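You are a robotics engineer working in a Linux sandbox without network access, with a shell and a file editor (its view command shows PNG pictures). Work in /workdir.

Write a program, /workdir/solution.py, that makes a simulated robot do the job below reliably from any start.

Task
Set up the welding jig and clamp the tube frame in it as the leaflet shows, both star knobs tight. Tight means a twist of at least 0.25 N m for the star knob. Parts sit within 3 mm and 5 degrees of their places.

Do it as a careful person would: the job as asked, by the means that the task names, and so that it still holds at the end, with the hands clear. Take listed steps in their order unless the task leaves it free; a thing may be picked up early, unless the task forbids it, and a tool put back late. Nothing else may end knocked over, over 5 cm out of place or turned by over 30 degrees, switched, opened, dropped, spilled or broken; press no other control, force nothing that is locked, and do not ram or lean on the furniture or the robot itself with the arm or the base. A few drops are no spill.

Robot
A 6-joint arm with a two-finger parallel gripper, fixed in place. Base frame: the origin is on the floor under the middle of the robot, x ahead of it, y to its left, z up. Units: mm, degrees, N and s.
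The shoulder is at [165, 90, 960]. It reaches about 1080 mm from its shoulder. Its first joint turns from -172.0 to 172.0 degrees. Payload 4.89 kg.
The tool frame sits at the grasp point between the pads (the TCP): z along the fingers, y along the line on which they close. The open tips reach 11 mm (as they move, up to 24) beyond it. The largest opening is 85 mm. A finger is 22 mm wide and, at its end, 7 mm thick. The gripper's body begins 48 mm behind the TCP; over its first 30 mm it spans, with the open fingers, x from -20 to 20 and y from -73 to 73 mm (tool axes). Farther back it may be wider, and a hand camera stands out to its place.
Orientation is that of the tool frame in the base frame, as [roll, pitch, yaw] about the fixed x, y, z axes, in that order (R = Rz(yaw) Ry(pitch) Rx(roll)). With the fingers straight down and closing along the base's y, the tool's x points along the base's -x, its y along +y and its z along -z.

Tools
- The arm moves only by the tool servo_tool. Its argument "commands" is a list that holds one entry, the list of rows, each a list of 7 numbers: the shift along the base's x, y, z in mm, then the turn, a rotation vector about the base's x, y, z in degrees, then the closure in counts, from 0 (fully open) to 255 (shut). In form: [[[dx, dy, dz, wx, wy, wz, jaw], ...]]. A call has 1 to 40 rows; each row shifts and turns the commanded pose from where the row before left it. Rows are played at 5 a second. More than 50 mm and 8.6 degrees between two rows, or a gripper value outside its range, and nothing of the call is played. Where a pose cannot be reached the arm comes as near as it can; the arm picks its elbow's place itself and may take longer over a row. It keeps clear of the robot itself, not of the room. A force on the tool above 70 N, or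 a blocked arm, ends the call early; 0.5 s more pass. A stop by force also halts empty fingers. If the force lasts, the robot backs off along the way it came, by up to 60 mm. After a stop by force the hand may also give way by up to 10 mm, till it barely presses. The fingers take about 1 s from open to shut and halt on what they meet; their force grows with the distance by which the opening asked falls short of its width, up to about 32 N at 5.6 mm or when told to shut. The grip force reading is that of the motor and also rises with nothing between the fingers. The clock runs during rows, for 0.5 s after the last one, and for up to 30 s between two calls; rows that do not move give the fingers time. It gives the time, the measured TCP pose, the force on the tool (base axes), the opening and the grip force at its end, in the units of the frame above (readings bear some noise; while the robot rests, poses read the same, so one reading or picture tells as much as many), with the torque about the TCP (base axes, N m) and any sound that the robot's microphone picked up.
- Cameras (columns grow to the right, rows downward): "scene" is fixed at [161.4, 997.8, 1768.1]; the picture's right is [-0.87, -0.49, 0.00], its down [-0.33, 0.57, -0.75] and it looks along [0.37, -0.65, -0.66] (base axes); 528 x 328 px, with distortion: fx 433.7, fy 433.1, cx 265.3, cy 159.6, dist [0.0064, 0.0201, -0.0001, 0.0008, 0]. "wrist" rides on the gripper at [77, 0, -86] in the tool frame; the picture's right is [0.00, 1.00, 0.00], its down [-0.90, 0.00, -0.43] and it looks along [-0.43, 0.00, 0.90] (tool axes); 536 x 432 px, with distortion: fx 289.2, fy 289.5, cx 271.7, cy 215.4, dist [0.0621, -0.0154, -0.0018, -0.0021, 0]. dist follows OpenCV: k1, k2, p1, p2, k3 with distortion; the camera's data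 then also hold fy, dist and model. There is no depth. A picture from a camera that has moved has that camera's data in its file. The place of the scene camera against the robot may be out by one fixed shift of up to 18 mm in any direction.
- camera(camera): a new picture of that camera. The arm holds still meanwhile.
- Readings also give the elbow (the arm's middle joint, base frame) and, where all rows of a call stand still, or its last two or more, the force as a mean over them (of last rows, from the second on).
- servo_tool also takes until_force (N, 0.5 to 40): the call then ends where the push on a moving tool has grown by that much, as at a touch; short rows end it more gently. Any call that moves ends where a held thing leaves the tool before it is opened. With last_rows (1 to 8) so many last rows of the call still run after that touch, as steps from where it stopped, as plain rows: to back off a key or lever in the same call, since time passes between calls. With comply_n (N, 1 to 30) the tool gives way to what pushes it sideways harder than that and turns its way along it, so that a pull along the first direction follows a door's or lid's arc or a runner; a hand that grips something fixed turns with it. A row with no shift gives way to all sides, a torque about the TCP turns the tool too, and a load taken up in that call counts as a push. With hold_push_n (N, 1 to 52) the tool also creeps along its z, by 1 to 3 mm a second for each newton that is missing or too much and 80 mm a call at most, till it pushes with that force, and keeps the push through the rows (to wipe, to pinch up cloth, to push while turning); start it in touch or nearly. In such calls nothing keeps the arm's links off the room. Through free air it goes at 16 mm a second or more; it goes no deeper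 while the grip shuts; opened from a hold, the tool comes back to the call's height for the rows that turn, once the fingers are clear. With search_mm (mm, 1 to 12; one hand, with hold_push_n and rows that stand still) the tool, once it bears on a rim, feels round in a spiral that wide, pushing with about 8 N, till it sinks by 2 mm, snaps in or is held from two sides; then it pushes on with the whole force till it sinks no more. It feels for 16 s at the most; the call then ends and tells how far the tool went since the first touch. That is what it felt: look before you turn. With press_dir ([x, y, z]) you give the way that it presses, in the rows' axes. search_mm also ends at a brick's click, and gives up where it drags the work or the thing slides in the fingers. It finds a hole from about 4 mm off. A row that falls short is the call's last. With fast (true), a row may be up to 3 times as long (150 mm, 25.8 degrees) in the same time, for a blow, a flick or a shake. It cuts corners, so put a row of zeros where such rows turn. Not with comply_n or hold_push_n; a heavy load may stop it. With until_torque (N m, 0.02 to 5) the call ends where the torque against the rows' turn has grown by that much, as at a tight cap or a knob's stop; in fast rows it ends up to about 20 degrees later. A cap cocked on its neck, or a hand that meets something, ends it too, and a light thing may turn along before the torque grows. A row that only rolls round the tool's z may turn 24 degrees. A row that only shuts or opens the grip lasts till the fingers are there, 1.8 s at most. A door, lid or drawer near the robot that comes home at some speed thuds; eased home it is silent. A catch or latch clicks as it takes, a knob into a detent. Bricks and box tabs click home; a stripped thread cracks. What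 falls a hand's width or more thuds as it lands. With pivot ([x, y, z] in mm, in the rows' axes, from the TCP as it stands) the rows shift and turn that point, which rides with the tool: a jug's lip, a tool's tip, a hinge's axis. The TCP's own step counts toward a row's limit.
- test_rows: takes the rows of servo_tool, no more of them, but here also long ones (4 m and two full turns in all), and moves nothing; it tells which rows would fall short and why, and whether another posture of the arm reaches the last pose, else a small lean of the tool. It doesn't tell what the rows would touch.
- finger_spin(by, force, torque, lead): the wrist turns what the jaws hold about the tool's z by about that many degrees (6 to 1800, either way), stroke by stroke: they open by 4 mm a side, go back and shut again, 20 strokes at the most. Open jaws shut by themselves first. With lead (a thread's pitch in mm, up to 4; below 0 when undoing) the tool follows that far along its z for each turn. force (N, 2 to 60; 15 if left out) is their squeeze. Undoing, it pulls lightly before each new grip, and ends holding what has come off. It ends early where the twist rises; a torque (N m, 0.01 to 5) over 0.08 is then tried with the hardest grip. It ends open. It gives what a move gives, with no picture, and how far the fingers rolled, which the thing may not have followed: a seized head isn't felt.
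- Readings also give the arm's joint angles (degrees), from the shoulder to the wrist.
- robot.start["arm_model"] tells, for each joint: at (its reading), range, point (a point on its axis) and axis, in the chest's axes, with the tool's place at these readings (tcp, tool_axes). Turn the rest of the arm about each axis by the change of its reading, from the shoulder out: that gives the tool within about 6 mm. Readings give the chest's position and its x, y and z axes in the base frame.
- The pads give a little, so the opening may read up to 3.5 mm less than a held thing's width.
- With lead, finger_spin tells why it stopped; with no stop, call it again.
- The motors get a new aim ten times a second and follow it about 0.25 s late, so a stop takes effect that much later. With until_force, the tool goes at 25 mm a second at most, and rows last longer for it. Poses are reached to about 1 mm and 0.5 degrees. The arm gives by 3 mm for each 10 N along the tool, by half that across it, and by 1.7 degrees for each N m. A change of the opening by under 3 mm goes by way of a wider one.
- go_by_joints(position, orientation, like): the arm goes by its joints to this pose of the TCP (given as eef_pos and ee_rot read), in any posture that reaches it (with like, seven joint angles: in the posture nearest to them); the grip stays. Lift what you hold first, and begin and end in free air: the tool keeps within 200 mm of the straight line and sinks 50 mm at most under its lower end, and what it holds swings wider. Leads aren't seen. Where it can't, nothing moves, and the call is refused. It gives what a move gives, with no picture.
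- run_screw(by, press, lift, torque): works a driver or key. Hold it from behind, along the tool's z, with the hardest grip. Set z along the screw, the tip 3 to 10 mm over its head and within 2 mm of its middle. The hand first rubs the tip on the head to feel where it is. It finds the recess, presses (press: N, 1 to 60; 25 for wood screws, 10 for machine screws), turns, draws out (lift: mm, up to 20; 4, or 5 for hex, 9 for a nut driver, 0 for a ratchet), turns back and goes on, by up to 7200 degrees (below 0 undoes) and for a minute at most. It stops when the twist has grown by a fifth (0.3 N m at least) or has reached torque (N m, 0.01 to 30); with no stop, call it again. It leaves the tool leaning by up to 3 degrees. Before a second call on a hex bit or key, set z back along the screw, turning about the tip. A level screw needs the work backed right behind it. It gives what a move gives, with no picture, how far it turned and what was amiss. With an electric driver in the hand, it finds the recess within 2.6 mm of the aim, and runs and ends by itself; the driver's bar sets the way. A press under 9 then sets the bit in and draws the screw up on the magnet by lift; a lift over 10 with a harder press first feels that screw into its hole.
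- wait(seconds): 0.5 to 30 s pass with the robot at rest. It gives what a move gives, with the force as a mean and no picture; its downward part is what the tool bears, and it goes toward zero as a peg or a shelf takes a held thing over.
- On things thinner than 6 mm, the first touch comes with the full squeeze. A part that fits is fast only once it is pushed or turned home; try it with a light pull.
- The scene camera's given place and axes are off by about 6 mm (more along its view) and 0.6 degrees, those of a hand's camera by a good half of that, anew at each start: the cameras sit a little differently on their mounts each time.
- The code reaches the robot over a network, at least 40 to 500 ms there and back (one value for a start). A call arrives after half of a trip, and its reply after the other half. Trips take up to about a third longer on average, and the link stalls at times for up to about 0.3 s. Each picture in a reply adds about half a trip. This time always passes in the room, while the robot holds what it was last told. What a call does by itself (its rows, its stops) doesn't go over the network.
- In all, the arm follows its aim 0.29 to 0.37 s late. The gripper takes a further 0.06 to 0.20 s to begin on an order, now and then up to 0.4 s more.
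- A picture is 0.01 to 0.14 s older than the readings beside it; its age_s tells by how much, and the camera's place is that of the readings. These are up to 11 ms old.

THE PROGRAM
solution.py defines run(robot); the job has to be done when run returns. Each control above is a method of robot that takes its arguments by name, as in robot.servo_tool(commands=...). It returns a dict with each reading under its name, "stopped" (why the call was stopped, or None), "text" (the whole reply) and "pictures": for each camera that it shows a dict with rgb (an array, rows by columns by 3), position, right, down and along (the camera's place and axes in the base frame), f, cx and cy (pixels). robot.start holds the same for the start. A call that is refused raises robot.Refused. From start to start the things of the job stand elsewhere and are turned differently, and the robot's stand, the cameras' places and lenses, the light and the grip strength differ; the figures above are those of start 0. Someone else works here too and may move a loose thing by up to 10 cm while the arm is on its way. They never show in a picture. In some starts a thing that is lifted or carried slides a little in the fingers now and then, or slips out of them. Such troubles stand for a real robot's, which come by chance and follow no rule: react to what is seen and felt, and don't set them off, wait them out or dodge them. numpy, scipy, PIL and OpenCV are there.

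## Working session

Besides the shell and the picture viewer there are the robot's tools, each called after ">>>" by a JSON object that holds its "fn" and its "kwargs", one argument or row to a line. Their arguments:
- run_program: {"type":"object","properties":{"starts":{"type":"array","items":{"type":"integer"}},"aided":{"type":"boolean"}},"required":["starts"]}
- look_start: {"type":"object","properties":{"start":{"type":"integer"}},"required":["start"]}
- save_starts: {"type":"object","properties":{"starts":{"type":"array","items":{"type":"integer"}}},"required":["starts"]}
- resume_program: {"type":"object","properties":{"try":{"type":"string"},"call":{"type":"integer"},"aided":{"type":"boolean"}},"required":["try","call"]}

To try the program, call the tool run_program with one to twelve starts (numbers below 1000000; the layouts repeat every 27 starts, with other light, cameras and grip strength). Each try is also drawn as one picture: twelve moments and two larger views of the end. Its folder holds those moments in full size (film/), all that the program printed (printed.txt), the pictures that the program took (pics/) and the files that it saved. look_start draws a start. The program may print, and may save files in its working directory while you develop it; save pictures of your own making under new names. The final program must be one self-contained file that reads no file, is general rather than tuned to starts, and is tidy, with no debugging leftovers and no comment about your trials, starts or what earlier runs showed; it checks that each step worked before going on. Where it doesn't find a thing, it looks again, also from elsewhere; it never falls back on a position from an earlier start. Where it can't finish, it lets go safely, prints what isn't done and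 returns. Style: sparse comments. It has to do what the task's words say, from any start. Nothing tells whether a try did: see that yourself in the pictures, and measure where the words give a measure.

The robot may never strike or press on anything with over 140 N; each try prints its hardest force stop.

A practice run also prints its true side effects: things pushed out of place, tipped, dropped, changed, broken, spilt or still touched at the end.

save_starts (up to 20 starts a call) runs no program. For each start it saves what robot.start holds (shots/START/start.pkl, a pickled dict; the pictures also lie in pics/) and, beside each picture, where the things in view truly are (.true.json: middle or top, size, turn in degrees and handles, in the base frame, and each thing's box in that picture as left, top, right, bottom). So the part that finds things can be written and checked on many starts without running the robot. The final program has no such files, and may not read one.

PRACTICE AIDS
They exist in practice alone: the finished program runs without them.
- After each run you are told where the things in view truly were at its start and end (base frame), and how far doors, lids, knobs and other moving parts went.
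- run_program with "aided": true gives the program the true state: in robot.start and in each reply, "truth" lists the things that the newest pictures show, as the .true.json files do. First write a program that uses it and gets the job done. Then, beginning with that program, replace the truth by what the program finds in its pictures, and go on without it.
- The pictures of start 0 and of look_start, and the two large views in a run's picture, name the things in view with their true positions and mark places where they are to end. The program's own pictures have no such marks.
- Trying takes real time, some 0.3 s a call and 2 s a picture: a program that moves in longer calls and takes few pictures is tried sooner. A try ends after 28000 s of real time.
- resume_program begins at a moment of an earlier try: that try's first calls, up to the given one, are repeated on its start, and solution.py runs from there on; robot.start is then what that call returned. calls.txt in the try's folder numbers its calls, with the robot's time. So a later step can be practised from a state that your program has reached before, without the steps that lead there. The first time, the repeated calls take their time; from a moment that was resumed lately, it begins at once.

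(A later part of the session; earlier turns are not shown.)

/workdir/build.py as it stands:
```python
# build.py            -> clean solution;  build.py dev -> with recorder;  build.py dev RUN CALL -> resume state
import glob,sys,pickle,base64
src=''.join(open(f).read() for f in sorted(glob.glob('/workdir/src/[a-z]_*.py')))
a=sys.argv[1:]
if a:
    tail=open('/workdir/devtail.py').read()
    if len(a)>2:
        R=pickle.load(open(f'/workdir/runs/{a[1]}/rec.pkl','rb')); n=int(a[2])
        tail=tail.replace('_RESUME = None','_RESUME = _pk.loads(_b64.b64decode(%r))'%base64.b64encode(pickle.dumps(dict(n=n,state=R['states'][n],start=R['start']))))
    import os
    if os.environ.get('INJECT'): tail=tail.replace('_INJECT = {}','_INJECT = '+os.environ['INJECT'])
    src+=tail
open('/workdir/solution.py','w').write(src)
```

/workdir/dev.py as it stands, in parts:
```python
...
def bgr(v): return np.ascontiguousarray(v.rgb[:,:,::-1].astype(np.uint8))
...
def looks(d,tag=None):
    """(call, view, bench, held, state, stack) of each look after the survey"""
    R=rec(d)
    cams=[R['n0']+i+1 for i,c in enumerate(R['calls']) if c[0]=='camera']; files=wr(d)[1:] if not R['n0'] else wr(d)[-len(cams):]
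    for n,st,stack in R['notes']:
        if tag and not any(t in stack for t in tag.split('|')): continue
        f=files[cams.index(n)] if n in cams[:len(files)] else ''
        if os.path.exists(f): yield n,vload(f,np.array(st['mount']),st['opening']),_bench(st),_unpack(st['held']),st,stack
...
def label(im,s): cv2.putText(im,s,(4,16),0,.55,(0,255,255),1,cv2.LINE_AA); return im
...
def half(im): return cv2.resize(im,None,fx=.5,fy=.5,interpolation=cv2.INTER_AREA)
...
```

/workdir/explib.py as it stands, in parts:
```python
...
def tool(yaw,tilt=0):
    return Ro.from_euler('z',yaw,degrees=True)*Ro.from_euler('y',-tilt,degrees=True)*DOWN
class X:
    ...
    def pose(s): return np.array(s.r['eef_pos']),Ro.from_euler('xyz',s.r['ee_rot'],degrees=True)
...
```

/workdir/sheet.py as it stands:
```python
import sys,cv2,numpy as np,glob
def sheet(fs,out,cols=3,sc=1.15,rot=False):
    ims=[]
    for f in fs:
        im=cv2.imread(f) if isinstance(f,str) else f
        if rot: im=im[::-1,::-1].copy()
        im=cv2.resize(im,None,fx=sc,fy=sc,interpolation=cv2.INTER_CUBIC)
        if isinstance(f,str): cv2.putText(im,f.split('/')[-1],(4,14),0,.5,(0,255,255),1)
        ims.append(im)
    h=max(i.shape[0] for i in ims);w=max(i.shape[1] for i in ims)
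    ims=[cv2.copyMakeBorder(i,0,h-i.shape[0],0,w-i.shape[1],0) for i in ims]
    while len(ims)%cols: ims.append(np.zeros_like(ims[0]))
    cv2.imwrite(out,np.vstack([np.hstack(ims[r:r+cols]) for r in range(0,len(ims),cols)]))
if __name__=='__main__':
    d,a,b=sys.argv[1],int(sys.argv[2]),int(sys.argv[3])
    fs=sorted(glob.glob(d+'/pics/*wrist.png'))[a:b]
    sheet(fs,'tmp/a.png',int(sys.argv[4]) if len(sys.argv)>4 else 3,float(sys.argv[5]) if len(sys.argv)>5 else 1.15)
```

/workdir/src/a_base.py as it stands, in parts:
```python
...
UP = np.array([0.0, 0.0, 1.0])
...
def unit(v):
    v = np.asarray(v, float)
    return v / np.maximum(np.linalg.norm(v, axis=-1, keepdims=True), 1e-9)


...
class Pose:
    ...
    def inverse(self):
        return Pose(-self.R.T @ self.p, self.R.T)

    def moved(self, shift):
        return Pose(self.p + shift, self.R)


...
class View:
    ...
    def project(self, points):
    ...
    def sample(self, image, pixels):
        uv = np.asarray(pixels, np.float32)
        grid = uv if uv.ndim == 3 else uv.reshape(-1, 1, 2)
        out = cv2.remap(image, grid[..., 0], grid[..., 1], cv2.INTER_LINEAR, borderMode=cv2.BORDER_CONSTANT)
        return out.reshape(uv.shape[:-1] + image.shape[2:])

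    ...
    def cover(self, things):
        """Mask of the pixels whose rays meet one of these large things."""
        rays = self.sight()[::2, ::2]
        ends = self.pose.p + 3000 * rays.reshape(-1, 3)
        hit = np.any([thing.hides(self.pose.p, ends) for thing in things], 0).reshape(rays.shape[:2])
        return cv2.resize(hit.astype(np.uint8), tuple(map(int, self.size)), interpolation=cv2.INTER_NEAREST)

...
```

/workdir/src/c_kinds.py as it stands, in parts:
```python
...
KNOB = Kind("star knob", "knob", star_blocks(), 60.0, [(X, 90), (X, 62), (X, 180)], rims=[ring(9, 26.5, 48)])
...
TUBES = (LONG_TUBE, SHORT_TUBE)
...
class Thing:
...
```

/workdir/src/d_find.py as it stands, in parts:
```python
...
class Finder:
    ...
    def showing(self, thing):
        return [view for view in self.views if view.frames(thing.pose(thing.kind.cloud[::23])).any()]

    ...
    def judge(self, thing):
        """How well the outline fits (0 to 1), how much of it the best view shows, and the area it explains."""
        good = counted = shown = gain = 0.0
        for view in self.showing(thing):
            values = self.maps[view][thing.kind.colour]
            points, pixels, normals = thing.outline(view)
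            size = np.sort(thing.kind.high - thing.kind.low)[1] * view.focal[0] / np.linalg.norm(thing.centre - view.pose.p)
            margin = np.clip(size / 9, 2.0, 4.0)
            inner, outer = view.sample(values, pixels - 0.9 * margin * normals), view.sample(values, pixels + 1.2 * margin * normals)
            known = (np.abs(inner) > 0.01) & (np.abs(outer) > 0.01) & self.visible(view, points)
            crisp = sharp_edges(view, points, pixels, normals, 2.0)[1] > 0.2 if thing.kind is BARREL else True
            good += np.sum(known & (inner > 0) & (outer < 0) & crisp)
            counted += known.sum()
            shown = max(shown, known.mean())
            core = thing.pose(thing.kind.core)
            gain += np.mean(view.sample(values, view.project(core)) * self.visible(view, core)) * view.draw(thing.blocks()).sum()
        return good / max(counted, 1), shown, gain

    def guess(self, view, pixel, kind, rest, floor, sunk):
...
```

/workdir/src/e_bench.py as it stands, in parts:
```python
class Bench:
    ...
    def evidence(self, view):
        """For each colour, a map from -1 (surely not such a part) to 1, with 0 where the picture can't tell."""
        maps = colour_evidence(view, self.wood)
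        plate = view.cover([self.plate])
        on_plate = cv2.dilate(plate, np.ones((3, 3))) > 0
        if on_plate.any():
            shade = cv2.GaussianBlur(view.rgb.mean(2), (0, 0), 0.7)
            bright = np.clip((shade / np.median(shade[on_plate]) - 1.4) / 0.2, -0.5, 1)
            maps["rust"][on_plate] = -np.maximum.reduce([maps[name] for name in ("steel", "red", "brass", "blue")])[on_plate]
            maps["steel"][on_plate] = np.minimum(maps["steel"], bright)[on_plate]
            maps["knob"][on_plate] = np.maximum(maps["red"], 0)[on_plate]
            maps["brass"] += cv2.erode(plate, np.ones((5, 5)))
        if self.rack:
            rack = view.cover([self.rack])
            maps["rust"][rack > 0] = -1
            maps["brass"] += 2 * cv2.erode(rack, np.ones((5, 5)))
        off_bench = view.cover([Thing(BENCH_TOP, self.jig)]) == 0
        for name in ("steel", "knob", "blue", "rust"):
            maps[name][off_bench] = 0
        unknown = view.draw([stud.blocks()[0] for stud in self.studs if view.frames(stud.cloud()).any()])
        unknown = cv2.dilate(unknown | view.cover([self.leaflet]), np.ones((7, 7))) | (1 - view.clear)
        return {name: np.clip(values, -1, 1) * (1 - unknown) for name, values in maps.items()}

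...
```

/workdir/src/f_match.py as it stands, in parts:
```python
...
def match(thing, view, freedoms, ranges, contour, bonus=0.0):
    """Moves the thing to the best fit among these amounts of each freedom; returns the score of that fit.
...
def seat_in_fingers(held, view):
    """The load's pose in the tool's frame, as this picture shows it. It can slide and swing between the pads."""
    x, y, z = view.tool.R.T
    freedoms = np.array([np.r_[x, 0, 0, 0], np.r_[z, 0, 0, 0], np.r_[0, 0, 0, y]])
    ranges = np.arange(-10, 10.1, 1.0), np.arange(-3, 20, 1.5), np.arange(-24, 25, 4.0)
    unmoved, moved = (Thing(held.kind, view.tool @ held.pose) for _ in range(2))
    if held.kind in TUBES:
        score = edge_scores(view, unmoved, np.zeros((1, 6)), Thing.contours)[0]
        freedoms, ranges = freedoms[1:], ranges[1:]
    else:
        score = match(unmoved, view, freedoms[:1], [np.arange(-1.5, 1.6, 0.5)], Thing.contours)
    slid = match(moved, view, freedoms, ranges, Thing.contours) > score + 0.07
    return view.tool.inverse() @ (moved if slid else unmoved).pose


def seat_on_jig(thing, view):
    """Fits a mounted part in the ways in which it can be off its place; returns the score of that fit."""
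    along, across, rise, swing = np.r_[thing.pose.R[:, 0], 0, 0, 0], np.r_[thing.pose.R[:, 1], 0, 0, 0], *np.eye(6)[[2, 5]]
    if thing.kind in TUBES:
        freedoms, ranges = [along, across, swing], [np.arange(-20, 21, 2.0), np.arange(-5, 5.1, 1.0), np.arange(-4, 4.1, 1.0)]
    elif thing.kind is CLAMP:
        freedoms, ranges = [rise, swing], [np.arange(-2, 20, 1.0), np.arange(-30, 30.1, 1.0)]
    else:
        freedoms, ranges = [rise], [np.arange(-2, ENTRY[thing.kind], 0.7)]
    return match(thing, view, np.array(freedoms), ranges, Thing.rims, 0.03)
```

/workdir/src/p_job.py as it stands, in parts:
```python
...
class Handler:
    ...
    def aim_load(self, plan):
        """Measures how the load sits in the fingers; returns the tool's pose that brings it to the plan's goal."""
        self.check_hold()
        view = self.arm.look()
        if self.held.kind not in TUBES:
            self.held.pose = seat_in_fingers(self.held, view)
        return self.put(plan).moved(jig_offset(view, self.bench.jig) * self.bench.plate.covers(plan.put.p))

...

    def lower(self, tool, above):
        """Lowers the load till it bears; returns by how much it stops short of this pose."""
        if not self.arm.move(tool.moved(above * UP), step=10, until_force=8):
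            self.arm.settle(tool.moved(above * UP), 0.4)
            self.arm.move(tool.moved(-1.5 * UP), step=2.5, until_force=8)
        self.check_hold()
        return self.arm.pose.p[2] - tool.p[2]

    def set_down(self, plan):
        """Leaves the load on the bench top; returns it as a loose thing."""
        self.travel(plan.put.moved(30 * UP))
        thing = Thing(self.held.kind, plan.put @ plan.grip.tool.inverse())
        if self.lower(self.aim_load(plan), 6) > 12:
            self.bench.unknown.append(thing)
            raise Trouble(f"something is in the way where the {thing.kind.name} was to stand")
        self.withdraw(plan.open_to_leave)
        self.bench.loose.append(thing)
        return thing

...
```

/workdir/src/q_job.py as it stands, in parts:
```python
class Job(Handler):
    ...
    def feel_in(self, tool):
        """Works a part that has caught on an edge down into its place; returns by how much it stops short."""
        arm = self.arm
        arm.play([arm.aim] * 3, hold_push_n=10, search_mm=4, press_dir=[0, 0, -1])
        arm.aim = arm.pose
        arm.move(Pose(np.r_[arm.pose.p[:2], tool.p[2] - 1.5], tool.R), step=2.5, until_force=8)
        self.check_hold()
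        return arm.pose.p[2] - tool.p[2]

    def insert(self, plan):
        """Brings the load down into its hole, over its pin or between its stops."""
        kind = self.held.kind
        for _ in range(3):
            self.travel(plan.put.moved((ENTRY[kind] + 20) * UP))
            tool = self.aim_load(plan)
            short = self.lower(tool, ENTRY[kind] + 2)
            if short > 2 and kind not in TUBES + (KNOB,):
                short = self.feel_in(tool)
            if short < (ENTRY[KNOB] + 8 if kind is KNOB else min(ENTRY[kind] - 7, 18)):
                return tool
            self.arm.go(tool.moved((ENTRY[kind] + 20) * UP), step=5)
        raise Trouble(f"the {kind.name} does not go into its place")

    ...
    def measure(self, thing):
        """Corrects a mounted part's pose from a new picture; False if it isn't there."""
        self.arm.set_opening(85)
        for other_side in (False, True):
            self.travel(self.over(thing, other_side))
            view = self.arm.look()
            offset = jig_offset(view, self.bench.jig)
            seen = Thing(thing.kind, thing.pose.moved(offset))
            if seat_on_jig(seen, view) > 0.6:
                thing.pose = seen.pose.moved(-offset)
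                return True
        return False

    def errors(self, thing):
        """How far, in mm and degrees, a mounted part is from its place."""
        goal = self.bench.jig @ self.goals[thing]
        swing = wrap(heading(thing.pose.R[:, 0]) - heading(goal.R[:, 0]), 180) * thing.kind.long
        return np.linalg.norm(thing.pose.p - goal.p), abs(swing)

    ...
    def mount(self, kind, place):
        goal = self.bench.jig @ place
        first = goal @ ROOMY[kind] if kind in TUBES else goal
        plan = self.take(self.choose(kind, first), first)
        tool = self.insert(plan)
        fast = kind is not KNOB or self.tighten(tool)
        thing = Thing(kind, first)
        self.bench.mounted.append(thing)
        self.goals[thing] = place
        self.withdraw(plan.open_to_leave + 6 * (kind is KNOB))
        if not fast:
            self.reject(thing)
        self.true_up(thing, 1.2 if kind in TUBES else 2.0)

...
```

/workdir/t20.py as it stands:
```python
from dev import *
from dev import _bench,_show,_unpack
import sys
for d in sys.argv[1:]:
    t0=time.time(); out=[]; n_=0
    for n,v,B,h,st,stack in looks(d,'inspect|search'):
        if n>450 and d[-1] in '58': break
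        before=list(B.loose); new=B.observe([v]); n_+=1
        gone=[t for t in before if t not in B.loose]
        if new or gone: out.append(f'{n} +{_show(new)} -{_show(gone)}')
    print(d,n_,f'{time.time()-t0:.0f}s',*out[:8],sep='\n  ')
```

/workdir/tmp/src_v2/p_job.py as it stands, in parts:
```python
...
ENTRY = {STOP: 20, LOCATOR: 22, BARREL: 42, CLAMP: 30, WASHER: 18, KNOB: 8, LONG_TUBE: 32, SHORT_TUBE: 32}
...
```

View /workdir/tmp/a.png

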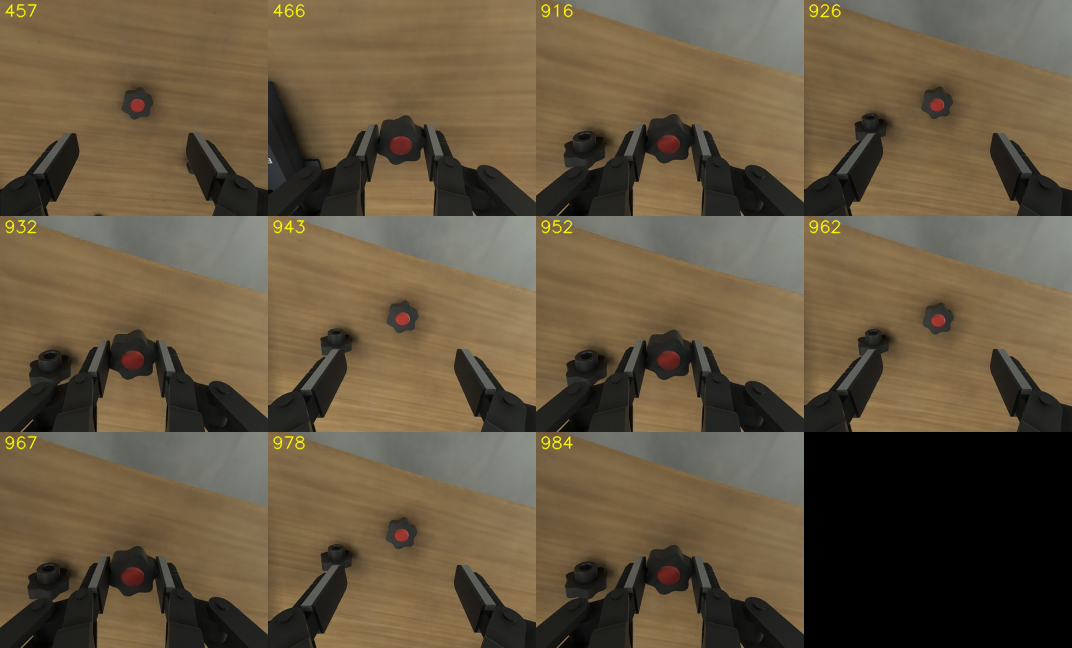

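```bash
cd /workdir && awk '$1>=454 && $1<=500' runs/012_start8/log.txt | grep -v "servo n2 d\[-\?[01]\.[0-9], -\?[01]\.[0-9], -\?[01]\.[0-9]\] j[0-9]*  ->" | cut -c1-170 | head -60; python - <<'E'
from dev import *
ims=[]
L=[x for x in looks('012_start8') if x[0]>450]
for n,v,B,h,st,stack in L[1:13]:
    ims.append(label(half(bgr(v)),str(n)))
cv2.imwrite('tmp/a.png',np.vstack([np.hstack(ims[i*4:i*4+4]) for i in range(3)]))
E
```

```text
454 cam
454 < measure [washer@[750.0, -50.8, 814.4], 0.00]
454 > mount washer [749.8, -150.8, 809.4]
454 > choose washer [749.8, -150.8, 809.4]
454 > shift star knob@[877.0, 293.4, 753.4] [660.3, 199.4, 740.4]
454 > take star knob@[877.0, 293.4, 753.4] [660.3, 199.4, 740.4]
454 > inspect star knob@[877.0, 293.4, 753.4] [877.0, 293.4, 849.8]
455 servo n14 d[127.7, 368.6, -64.6] j1  -> t864 [876.3, 290.2, 847.2] [-179.8, -0.2, -171.9] F[0.0, -0.6, 1.1] M[0.02, -0.03, 0.04] o84.6 
456 wait n0 d[0.0, 0.0, 0.0] j0 seconds=1.0 -> t866 [876.3, 290.0, 847.4] [-179.8, -0.2, -171.9] F[0.1, 0.1, 0.2] M[0.01, -0.01, 0.01] o84.6 
457 cam
457 < observe []
457 > grip star knob@[877.2, 293.6, 753.4] plan(c0.0 l0 o51,45)
458 servo n3 d[0.3, 2.2, 1.0] j101  -> t868 [877.2, 292.8, 849.2] [-179.8, -0.2, -170.5] F[0.2, -0.1, 0.5] M[-0.01, -0.04, -0.01] o51.5 
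459 servo n15 d[-0.2, 0.7, -74.9] j101 until_force=6 -> t872 [877.2, 294.4, 775.1] [179.8, 0.1, -170.5] F[0.3, 0.0, 0.8] M[0.0, 0.01, -0.01] o51.5 
464 < take plan(c0.0 l0 o51,45)
464 > set_down plan(c0.0 l0 o51,45) [660.3, 199.4, 740.4]
465 servo n15 d[-215.4, -93.9, 30.3] j253  -> t882 [660.8, 199.2, 805.1] [-179.7, 0.1, -180.0] F[-0.2, -0.3, 0.1] M[-0.01, -0.02, 0.01] o39.0 
465 > check_hold
466 cam
466 < seat_in_fingers [[-1.3, 0.0, 34.3], [0.61, 0.65, [-4.2, -0.0, 38.6]]]
466 < check_hold view
466 > lower [659.1, 199.4, 774.7] 6
467 servo n3 d[-1.7, 0.4, -24.4] j253 until_force=8 -> t885 [659.9, 200.1, 781.4] [179.9, 0.3, 180.0] F[-0.7, 0.7, -0.1] M[0.01, 0.01, -0.01] o39.0 
472 servo n4 d[-0.7, 0.2, -7.6] j253 until_force=8 -> t892 [658.1, 199.7, 774.5] [179.8, 0.0, 180.0] F[-0.4, 0.2, 1.3] M[-0.01, 0.02, -0.02] o39.0 
472 < lower 0.10
472 > withdraw 45
474 servo n4 d[0.0, -0.1, 30.0] j119  -> t895 [657.3, 199.0, 803.8] [179.8, 0.0, 180.0] F[-0.3, -0.1, -0.4] M[0.02, -0.01, -0.02] o45.3 
475 servo n2 d[0.0, -0.1, 45.0] j119  -> t896 [659.9, 198.4, 849.6] [179.8, 0.0, 180.0] F[0.0, -0.3, -0.3] M[-0.01, -0.01, -0.02] o45.3 
475 > shift star knob@[965.1, 404.0, 753.4] [620.5, 299.4, 740.4]
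475 > take star knob@[965.1, 404.0, 753.4] [620.5, 299.4, 740.4]
475 > inspect star knob@[965.1, 404.0, 753.4] [935.7, 386.5, 843.0]
476 servo n10 d[276.4, 188.3, -6.6] j1  -> t919 [932.9, 384.8, 841.6] [-179.9, 22.4, -149.4] F[0.9, 0.2, -1.1] M[-0.02, -0.01, 0.01] o85.3 
477 wait n0 d[0.0, 0.0, 0.0] j0 seconds=1.0 -> t921 [932.8, 384.9, 841.6] [-179.9, 22.4, -149.4] F[0.1, 0.2, 0.2] M[0.03, -0.02, 0.0] o85.3 
478 cam
478 < observe []
478 > grip star knob@[965.0, 404.6, 753.4] plan(c3.6 l22 o51,45)
479 servo n4 d[-1.3, 6.8, 0.5] j101  -> t923 [933.5, 393.1, 842.7] [-179.9, 22.5, -158.8] F[-0.7, 0.0, 0.4] M[0.02, -0.01, 0.03] o51.3 
480 servo n15 d[26.3, 10.3, -69.3] j101 until_force=6 -> t927 [960.1, 404.6, 774.0] [-179.9, 22.4, -158.8] F[-0.6, 0.3, -0.4] M[0.01, 0.0, -0.02] o51.3 
485 < take plan(c3.6 l22 o51,45)
485 > set_down plan(c3.6 l22 o51,45) [620.5, 299.4, 740.4]
486 servo n19 d[-344.0, -105.6, 30.5] j253  -> t938 [615.3, 299.7, 802.9] [-179.7, 22.2, -164.8] F[-0.5, -1.2, 0.0] M[-0.01, 0.04, -0.01] o38.8 
486 > check_hold
487 cam
487 < seat_in_fingers [[5.8, -0.0, 32.6], [0.75, 0.81, [3.6, -0.0, 35.7]]]
487 < check_hold view
487 > lower [613.6, 297.6, 772.7] 6
488 servo n3 d[-1.9, -1.0, -24.8] j253 until_force=8 -> t942 [612.8, 297.8, 778.6] [179.9, 22.5, -164.9] F[0.5, 0.0, 0.0] M[0.01, 0.01, -0.01] o38.8 
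493 servo n3 d[0.7, 0.5, -7.1] j253 until_force=8 -> t948 [614.4, 298.9, 772.8] [-179.6, 22.5, -165.1] F[0.2, 0.9, 5.8] M[0.05, -0.02, 0.01] o38.8 
493 < lower 0.41
493 > withdraw 45
495 servo n4 d[-11.1, -2.9, 27.7] j119  -> t951 [603.0, 296.5, 798.2] [-179.6, 22.4, -165.1] F[-0.5, 0.1, -0.2] M[0.02, -0.02, 0.01] o45.7 
496 servo n2 d[-16.7, -4.2, 41.6] j119  -> t952 [585.2, 293.4, 840.2] [-179.6, 22.4, -165.1] F[0.0, -0.3, -0.7] M[-0.03, 0.0, 0.02] o45.7 
496 > shift star knob@[660.3, 199.4, 753.4] [660.3, 199.4, 740.4]
496 > take star knob@[660.3, 199.4, 753.4] [660.3, 199.4, 740.4]
496 > inspect star knob@[660.3, 199.4, 753.4] [660.3, 199.4, 849.8]
497 servo n6 d[74.2, -92.6, 9.1] j1  -> t975 [661.4, 199.6, 850.8] [180.0, -0.1, -180.0] F[0.7, -0.2, 0.4] M[0.0, 0.01, -0.02] o85.4 
498 cam
498 < observe []
498 > grip star knob@[659.8, 198.9, 753.4] plan(c0.0 l0 o51,45)
499 servo n3 d[-1.2, -0.3, -0.7] j101  -> t978 [660.7, 199.0, 849.2] [-180.0, 0.0, -177.9] F[0.1, 0.1, 0.0] M[0.0, 0.01, -0.03] o51.2 
```

View /workdir/tmp/a.png

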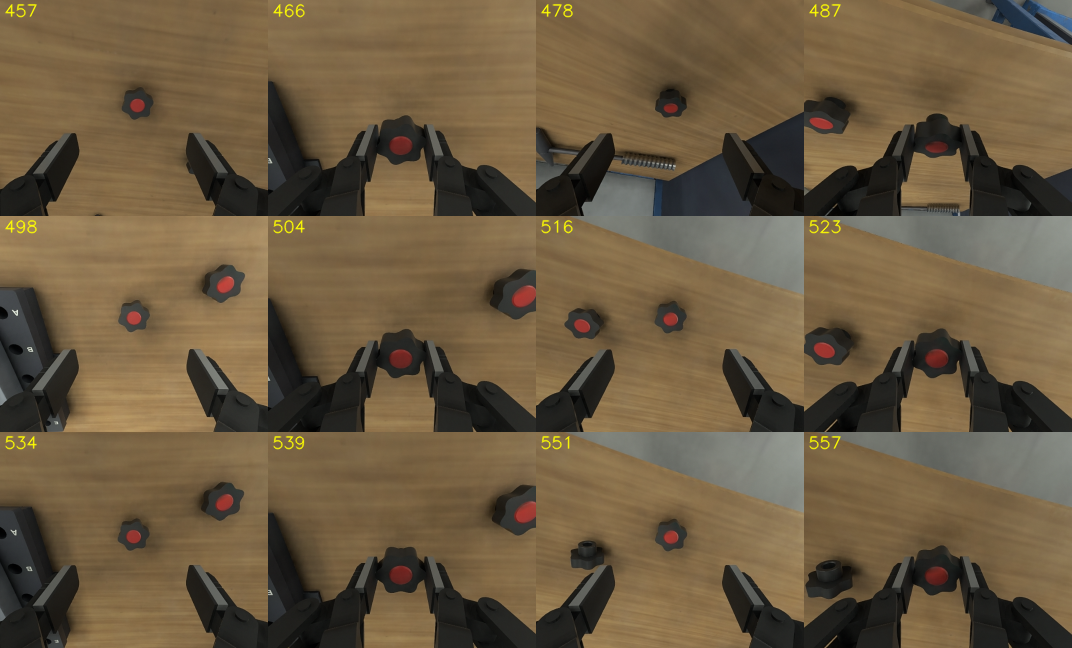

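```bash
cd /workdir && awk '$1>=534 && $1<=550' runs/012_start8/log.txt | cut -c1-200
```

```text
534 cam
534 < observe []
534 > grip star knob@[659.8, 199.2, 753.4] plan(c0.0 l0 o51,45)
535 servo n4 d[0.4, -0.3, 0.7] j101  -> t1049 [660.2, 201.2, 850.2] [179.9, 0.0, -166.8] F[0.5, -0.3, -0.1] M[0.02, 0.01, 0.0] o52.1 
536 servo n16 d[-0.4, -0.7, -75.4] j101 until_force=6 -> t1053 [659.1, 199.8, 775.5] [179.9, 0.0, -166.8] F[0.5, -0.4, 0.1] M[-0.04, -0.01, 0.01] o52.1 
537 servo n2 d[0.0, 0.0, 0.0] j253  -> t1055 [659.1, 199.8, 775.7] [179.9, 0.0, -166.8] F[0.7, -0.3, 1.1] M[0.0, -0.03, 0.01] o40.5 
537 < take plan(c0.0 l0 o51,45)
537 > set_down plan(c0.0 l0 o51,45) [660.3, 199.4, 740.4]
538 servo n9 d[0.8, 0.2, 29.0] j253  -> t1057 [660.8, 198.1, 805.0] [-179.7, 0.0, -179.8] F[-0.4, -0.9, -0.9] M[0.01, 0.0, 0.03] o40.5 
538 > check_hold
539 cam
539 < seat_in_fingers [[-7.6, 0.0, 55.4], [0.48, 0.59, [-7.6, 0.0, 55.4]]]
539 < check_hold view
539 > lower [641.3, 199.4, 793.0] 6
540 servo n3 d[-19.4, 1.0, -6.0] j253 until_force=8 -> t1060 [640.8, 200.1, 798.3] [-179.9, 11.8, 179.9] F[-0.4, -0.4, 0.7] M[0.01, 0.0, 0.02] o40.5 
541 servo n2 d[0.1, -0.1, 0.4] j253  -> t1061 [640.6, 199.9, 798.9] [179.7, 12.1, 179.8] F[-0.1, 0.7, -1.2] M[-0.01, -0.04, -0.02] o40.5 
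542 servo n2 d[0.3, 0.1, -0.2] j253  -> t1062 [640.6, 200.3, 798.7] [-179.9, 12.1, -179.7] F[0.5, -0.2, 0.6] M[0.03, 0.0, 0.02] o40.5 
543 servo n2 d[0.3, -0.3, 0.0] j253  -> t1063 [640.6, 200.3, 798.6] [-179.9, 12.1, 179.8] F[0.6, 0.7, -0.3] M[0.02, -0.01, 0.01] o40.5 
544 servo n2 d[0.3, -0.3, 0.1] j253  -> t1064 [641.5, 199.7, 798.6] [-179.9, 12.1, -179.7] F[0.2, 0.4, 0.8] M[-0.01, 0.03, 0.01] o40.5 
545 servo n3 d[-0.6, 0.3, -6.9] j253 until_force=8 -> t1066 [641.6, 201.1, 791.8] [-179.9, 12.1, 179.8] F[-0.9, -0.1, -0.5] M[0.03, -0.01, 0.0] o40.5 
545 < lower -0.94
545 > withdraw 45
546 servo n2 d[0.0, 0.0, 0.0] j119  -> t1067 [641.5, 201.0, 791.8] [-179.9, 12.1, 179.8] F[0.1, -0.1, 0.4] M[-0.01, 0.0, 0.01] o44.7 
547 servo n3 d[-6.3, 0.0, 29.3] j119  -> t1068 [634.3, 201.5, 821.7] [-179.9, 12.1, 179.8] F[-0.6, -1.1, -0.5] M[0.01, 0.04, 0.04] o44.7 
548 servo n2 d[-9.4, 0.1, 44.0] j119  -> t1070 [625.0, 200.7, 866.8] [179.9, 12.0, 179.8] F[-0.6, -1.0, 0.8] M[-0.05, 0.0, -0.02] o44.7 
548 > shift star knob@[620.3, 299.3, 753.4] [620.5, 299.4, 740.4]
548 > take star knob@[620.3, 299.3, 753.4] [620.5, 299.4, 740.4]
548 > inspect star knob@[620.3, 299.3, 753.4] [620.3, 299.3, 849.8]
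549 servo n5 d[-5.3, 99.0, -16.6] j1  -> t1081 [620.6, 297.7, 847.6] [179.9, -0.3, -163.1] F[0.1, 1.2, 0.2] M[0.0, 0.02, 0.01] o85.1 
550 wait n0 d[0.0, 0.0, 0.0] j0 seconds=1.0 -> t1082 [620.5, 297.9, 847.1] [179.9, -0.2, -163.2] F[0.1, 0.4, 0.2] M[-0.02, 0.0, -0.01] o85.1 
```

```bash
cd /workdir && python - <<'E'
import glob,re,ast,collections,numpy as np
S=collections.defaultdict(list)
for f in sorted(glob.glob('runs/01[12]_*/log.txt')):
    L=open(f).read().split('\n'); kind=''
    for i,l in enumerate(L):
        if '> grip' in l: kind=l.split('> grip ')[1].split('@')[0]
        if '< seat_in_fingers' in l:
            p,(a,b,q)=ast.literal_eval(l.split('seat_in_fingers ')[1])
            low=next((x.split()[-1] for x in L[i:i+20] if '< lower' in x),'')
            S[kind].append((a,b-a))
            if b>a+0.055: print(f[5:16],l.split()[0],kind,p,a,b,q,'low',low)
for k,v in S.items(): v=np.array(v); print(k,len(v),'unmoved',np.percentile(v[:,0],[0,10,50]).round(2),'gain',np.percentile(v[:,1],[50,90,100]).round(2))
E
```

```text
012_start22 169 stop pin [37.8, 0.0, 15.6] 0.68 0.74 [34.1, 0.0, 10.6] low 0.13
012_start22 189 stop pin [26.6, -0.0, 40.1] 0.8 0.86 [27.4, -0.0, 39.2] low -0.07
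012_start8/ 487 star knob [5.8, -0.0, 32.6] 0.75 0.81 [3.6, -0.0, 35.7] low 0.41
012_start8/ 504 star knob [0.7, 0.0, 35.0] 0.57 0.63 [-10.1, 0.0, 44.7] low 0.50
012_start8/ 539 star knob [-7.6, 0.0, 55.4] 0.48 0.59 [-7.6, 0.0, 55.4] low -0.94
012_start8/ 557 star knob [0.5, -0.0, 34.1] 0.59 0.65 [-5.5, 0.0, 40.0] low -0.20
012_start8/ 916 star knob [-0.5, 0.0, 35.0] 0.59 0.65 [-6.3, 0.0, 40.9] low 0.20
stop pin 73 unmoved [0.68 0.83 0.85] gain [0.01 0.02 0.06]
locating pin 11 unmoved [0.73 0.78 0.81] gain [0.01 0.02 0.05]
bridge clamp 42 unmoved [0.9  0.93 0.94] gain [0.   0.   0.04]
hinge barrel 11 unmoved [0.83 0.86 0.88] gain [0.01 0.03 0.04]
washer 9 unmoved [0.87 0.88 0.88] gain [0.   0.01 0.01]
star knob 38 unmoved [0.48 0.59 0.61] gain [0.04 0.06 0.11]
```

```bash
cd /workdir && cat > ed.py <<'E'
def P(f): return '/workdir/'+(f if f.startswith(('dev','build','summ')) else 'src/'+f)
def sub(f,a,b):
    s=open(P(f)).read(); assert s.count(a)==1,(f,a,s.count(a)); open(P(f),'w').write(s.replace(a,b))
def between(f,a,b,new):
    s=open(P(f)).read(); i=s.index(a); j=s.index(b,i) if b else len(s); open(P(f),'w').write(s[:i]+new+s[j:])
E
python - <<'E'
from ed import *
sub('e_bench.py','''            maps["rust"][rack > 0] = -1
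''','''            edged = cv2.dilate(rack, np.ones((5, 5))) > 0
            maps["rust"][edged] = -1
            maps["steel"][edged] = np.minimum(maps["steel"], brighter(edged))[edged] if edged.any() else 0
''')
sub('e_bench.py','''        plate = view.cover([self.plate])
''','''        shade = cv2.GaussianBlur(view.rgb.mean(2), (0, 0), 0.7)
        brighter = lambda ground: np.clip((shade / np.median(shade[ground]) - 1.4) / 0.2, -0.5, 1)
        plate = view.cover([self.plate])
''')
sub('e_bench.py','''            shade = cv2.GaussianBlur(view.rgb.mean(2), (0, 0), 0.7)
            bright = np.clip((shade / np.median(shade[on_plate]) - 1.4) / 0.2, -0.5, 1)
''','')
sub('e_bench.py','np.minimum(maps["steel"], bright)[on_plate]','np.minimum(maps["steel"], brighter(on_plate))[on_plate]')
sub('e_bench.py','''        if self.rack:
            rack = view.cover([self.rack])
''','''        rack = view.cover([self.rack]) if self.rack else np.zeros(0)
        if rack.any():
''')
sub('e_bench.py','[edged] if edged.any() else 0','[edged]')
sub('d_find.py','''        return good / max(counted, 1), shown, gain
''','''        return good / max(counted, 1) * (0.7 if thing.kind is KNOB and not self.cap_agrees(thing) else 1), shown, gain

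    def cap_agrees(self, knob):
        """Whether the knob's red cap shows just where this pose has it facing a camera."""
        votes = 0.0
        for view in self.showing(knob):
            facing = unit(view.pose.p - knob.centre) @ knob.pose.R[:, 2]
            end = knob.pose([[0, 0, KNOB.height * (facing > 0)]])
            votes += facing * view.sample(self.maps[view]["red"], view.project(end))[0] * (abs(facing) > 0.35)
        return votes >= 0
''')
between('f_match.py','    unmoved, moved = ','\n\ndef seat_on_jig','''    unmoved, moved = (Thing(held.kind, view.tool @ held.pose) for _ in range(2))
    contour = Thing.rims if held.kind is KNOB else Thing.contours
    score = match(unmoved, view, freedoms[:1], [np.arange(-1.5, 1.6, 0.5)], contour)
    slid = match(moved, view, freedoms, ranges, contour) > max(score + 0.07, 0.7)
    return view.tool.inverse() @ (moved if slid else unmoved).pose
''')
sub('f_match.py','''    return match(thing, view, np.array(freedoms), ranges, Thing.rims, 0.03)
''','''    return match(thing, view, np.array(freedoms), ranges, Thing.rims, 0.03)
''')
sub('q_job.py','''        return np.linalg.norm(thing.pose.p - goal.p), abs(swing)''','''        return np.linalg.norm(np.maximum(thing.pose.p - goal.p, [-np.inf, -np.inf, 0])), abs(swing)''')
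sub('q_job.py','seat_on_jig(seen, view) > 0.6','seat_on_jig(seen, view) > 0.55')
sub('q_job.py','1.2 if kind in TUBES else 2.0','1.2 if kind in TUBES else 1.6')
sub('p_job.py','''    def lower(self, tool, above):
        """Lowers the load till it bears; returns by how much it stops short of this pose."""''','''    def lower(self, tool, above, beyond):
        """Lowers the load till it bears; returns by how much it stops short of this pose."""''')
sub('p_job.py','tool.moved(-1.5 * UP), step=2.5','tool.moved(-beyond * UP), step=2.5')
sub('p_job.py','''self.lower(self.aim_load(plan), 6) > 12''','''self.lower(self.aim_load(plan), 6, 20 * (thing.bottom < self.bench.table + 2)) > 12''')
sub('q_job.py','self.lower(tool, ENTRY[kind] + 2)','self.lower(tool, ENTRY[kind] + 2, 12)')
sub('q_job.py','tool.p[2] - 1.5]','tool.p[2] - 12]')
E
cat > t24.py <<'E'
from dev import *
from dev import _bench,_show,_unpack
import collections
for d in ('012_start8','012_start2','012_start3','012_start17'):
    out=[]
    for n,v,B,h,st,stack in looks(d,'check_hold'):
        if h.kind is KNOB and n<720:
            t=Thing(h.kind,v.tool@h.pose); x=v.tool.R[:,0]
            q=match(t,v,np.array([np.r_[x,0,0,0]]),[np.arange(-1.5,1.6,.5)],Thing.rims)
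            p=seat_in_fingers(h,v); out.append(f'{n}:{q:.2f}{(p.p-h.pose.p).round(1)[[0,2]].tolist()}')
    print(d,*out)
E
timeout 300 python -u t24.py; timeout 250 python -u t20.py 012_start3 012_start8 012_start17 | cut -c1-200
```

```text
012_start8 466:0.83[0.1, -0.0] 487:0.82[0.1, 0.0] 504:0.83[0.4, -0.0] 523:0.83[0.4, 0.0] 539:0.83[0.4, 0.0] 557:0.83[0.3, -0.0] 573:0.83[0.3, -0.0] 590:0.83[0.3, 0.0] 610:0.83[0.3, 0.0] 628:0.83[0.5, 0.0] 640:0.83[-0.0, -0.0] 658:0.83[0.2, 0.0] 676:0.83[0.3, -0.0] 693:0.83[0.4, -0.0] 713:0.83[0.3, 0.0]
012_start2 472:0.82[1.4, 0.0] 489:0.82[1.1, -0.0] 510:0.82[1.0, 0.0] 527:0.83[1.3, -0.0]
012_start3 446:0.83[1.2, 0.0] 470:0.82[0.4, -0.0]
012_start17 613:0.82[-0.1, -0.0] 635:0.82[-0.2, 0.0]
012_start3
  26
  17s
012_start8
  23
  14s
012_start17
  36
  26s
  383 +[locating pin@[762.7, -288.9, 750.2]ax[-0.48, -0.87, -0.12]q0.99] -[locating pin@[753.4, -284.7, 750.2]ax[-0.33, -0.93, -0.12]]
```

```bash
cd /workdir && python build.py dev && python -c "import solution" && python -m pyflakes solution.py 2>/dev/null | head
```

```text
(no output)
```

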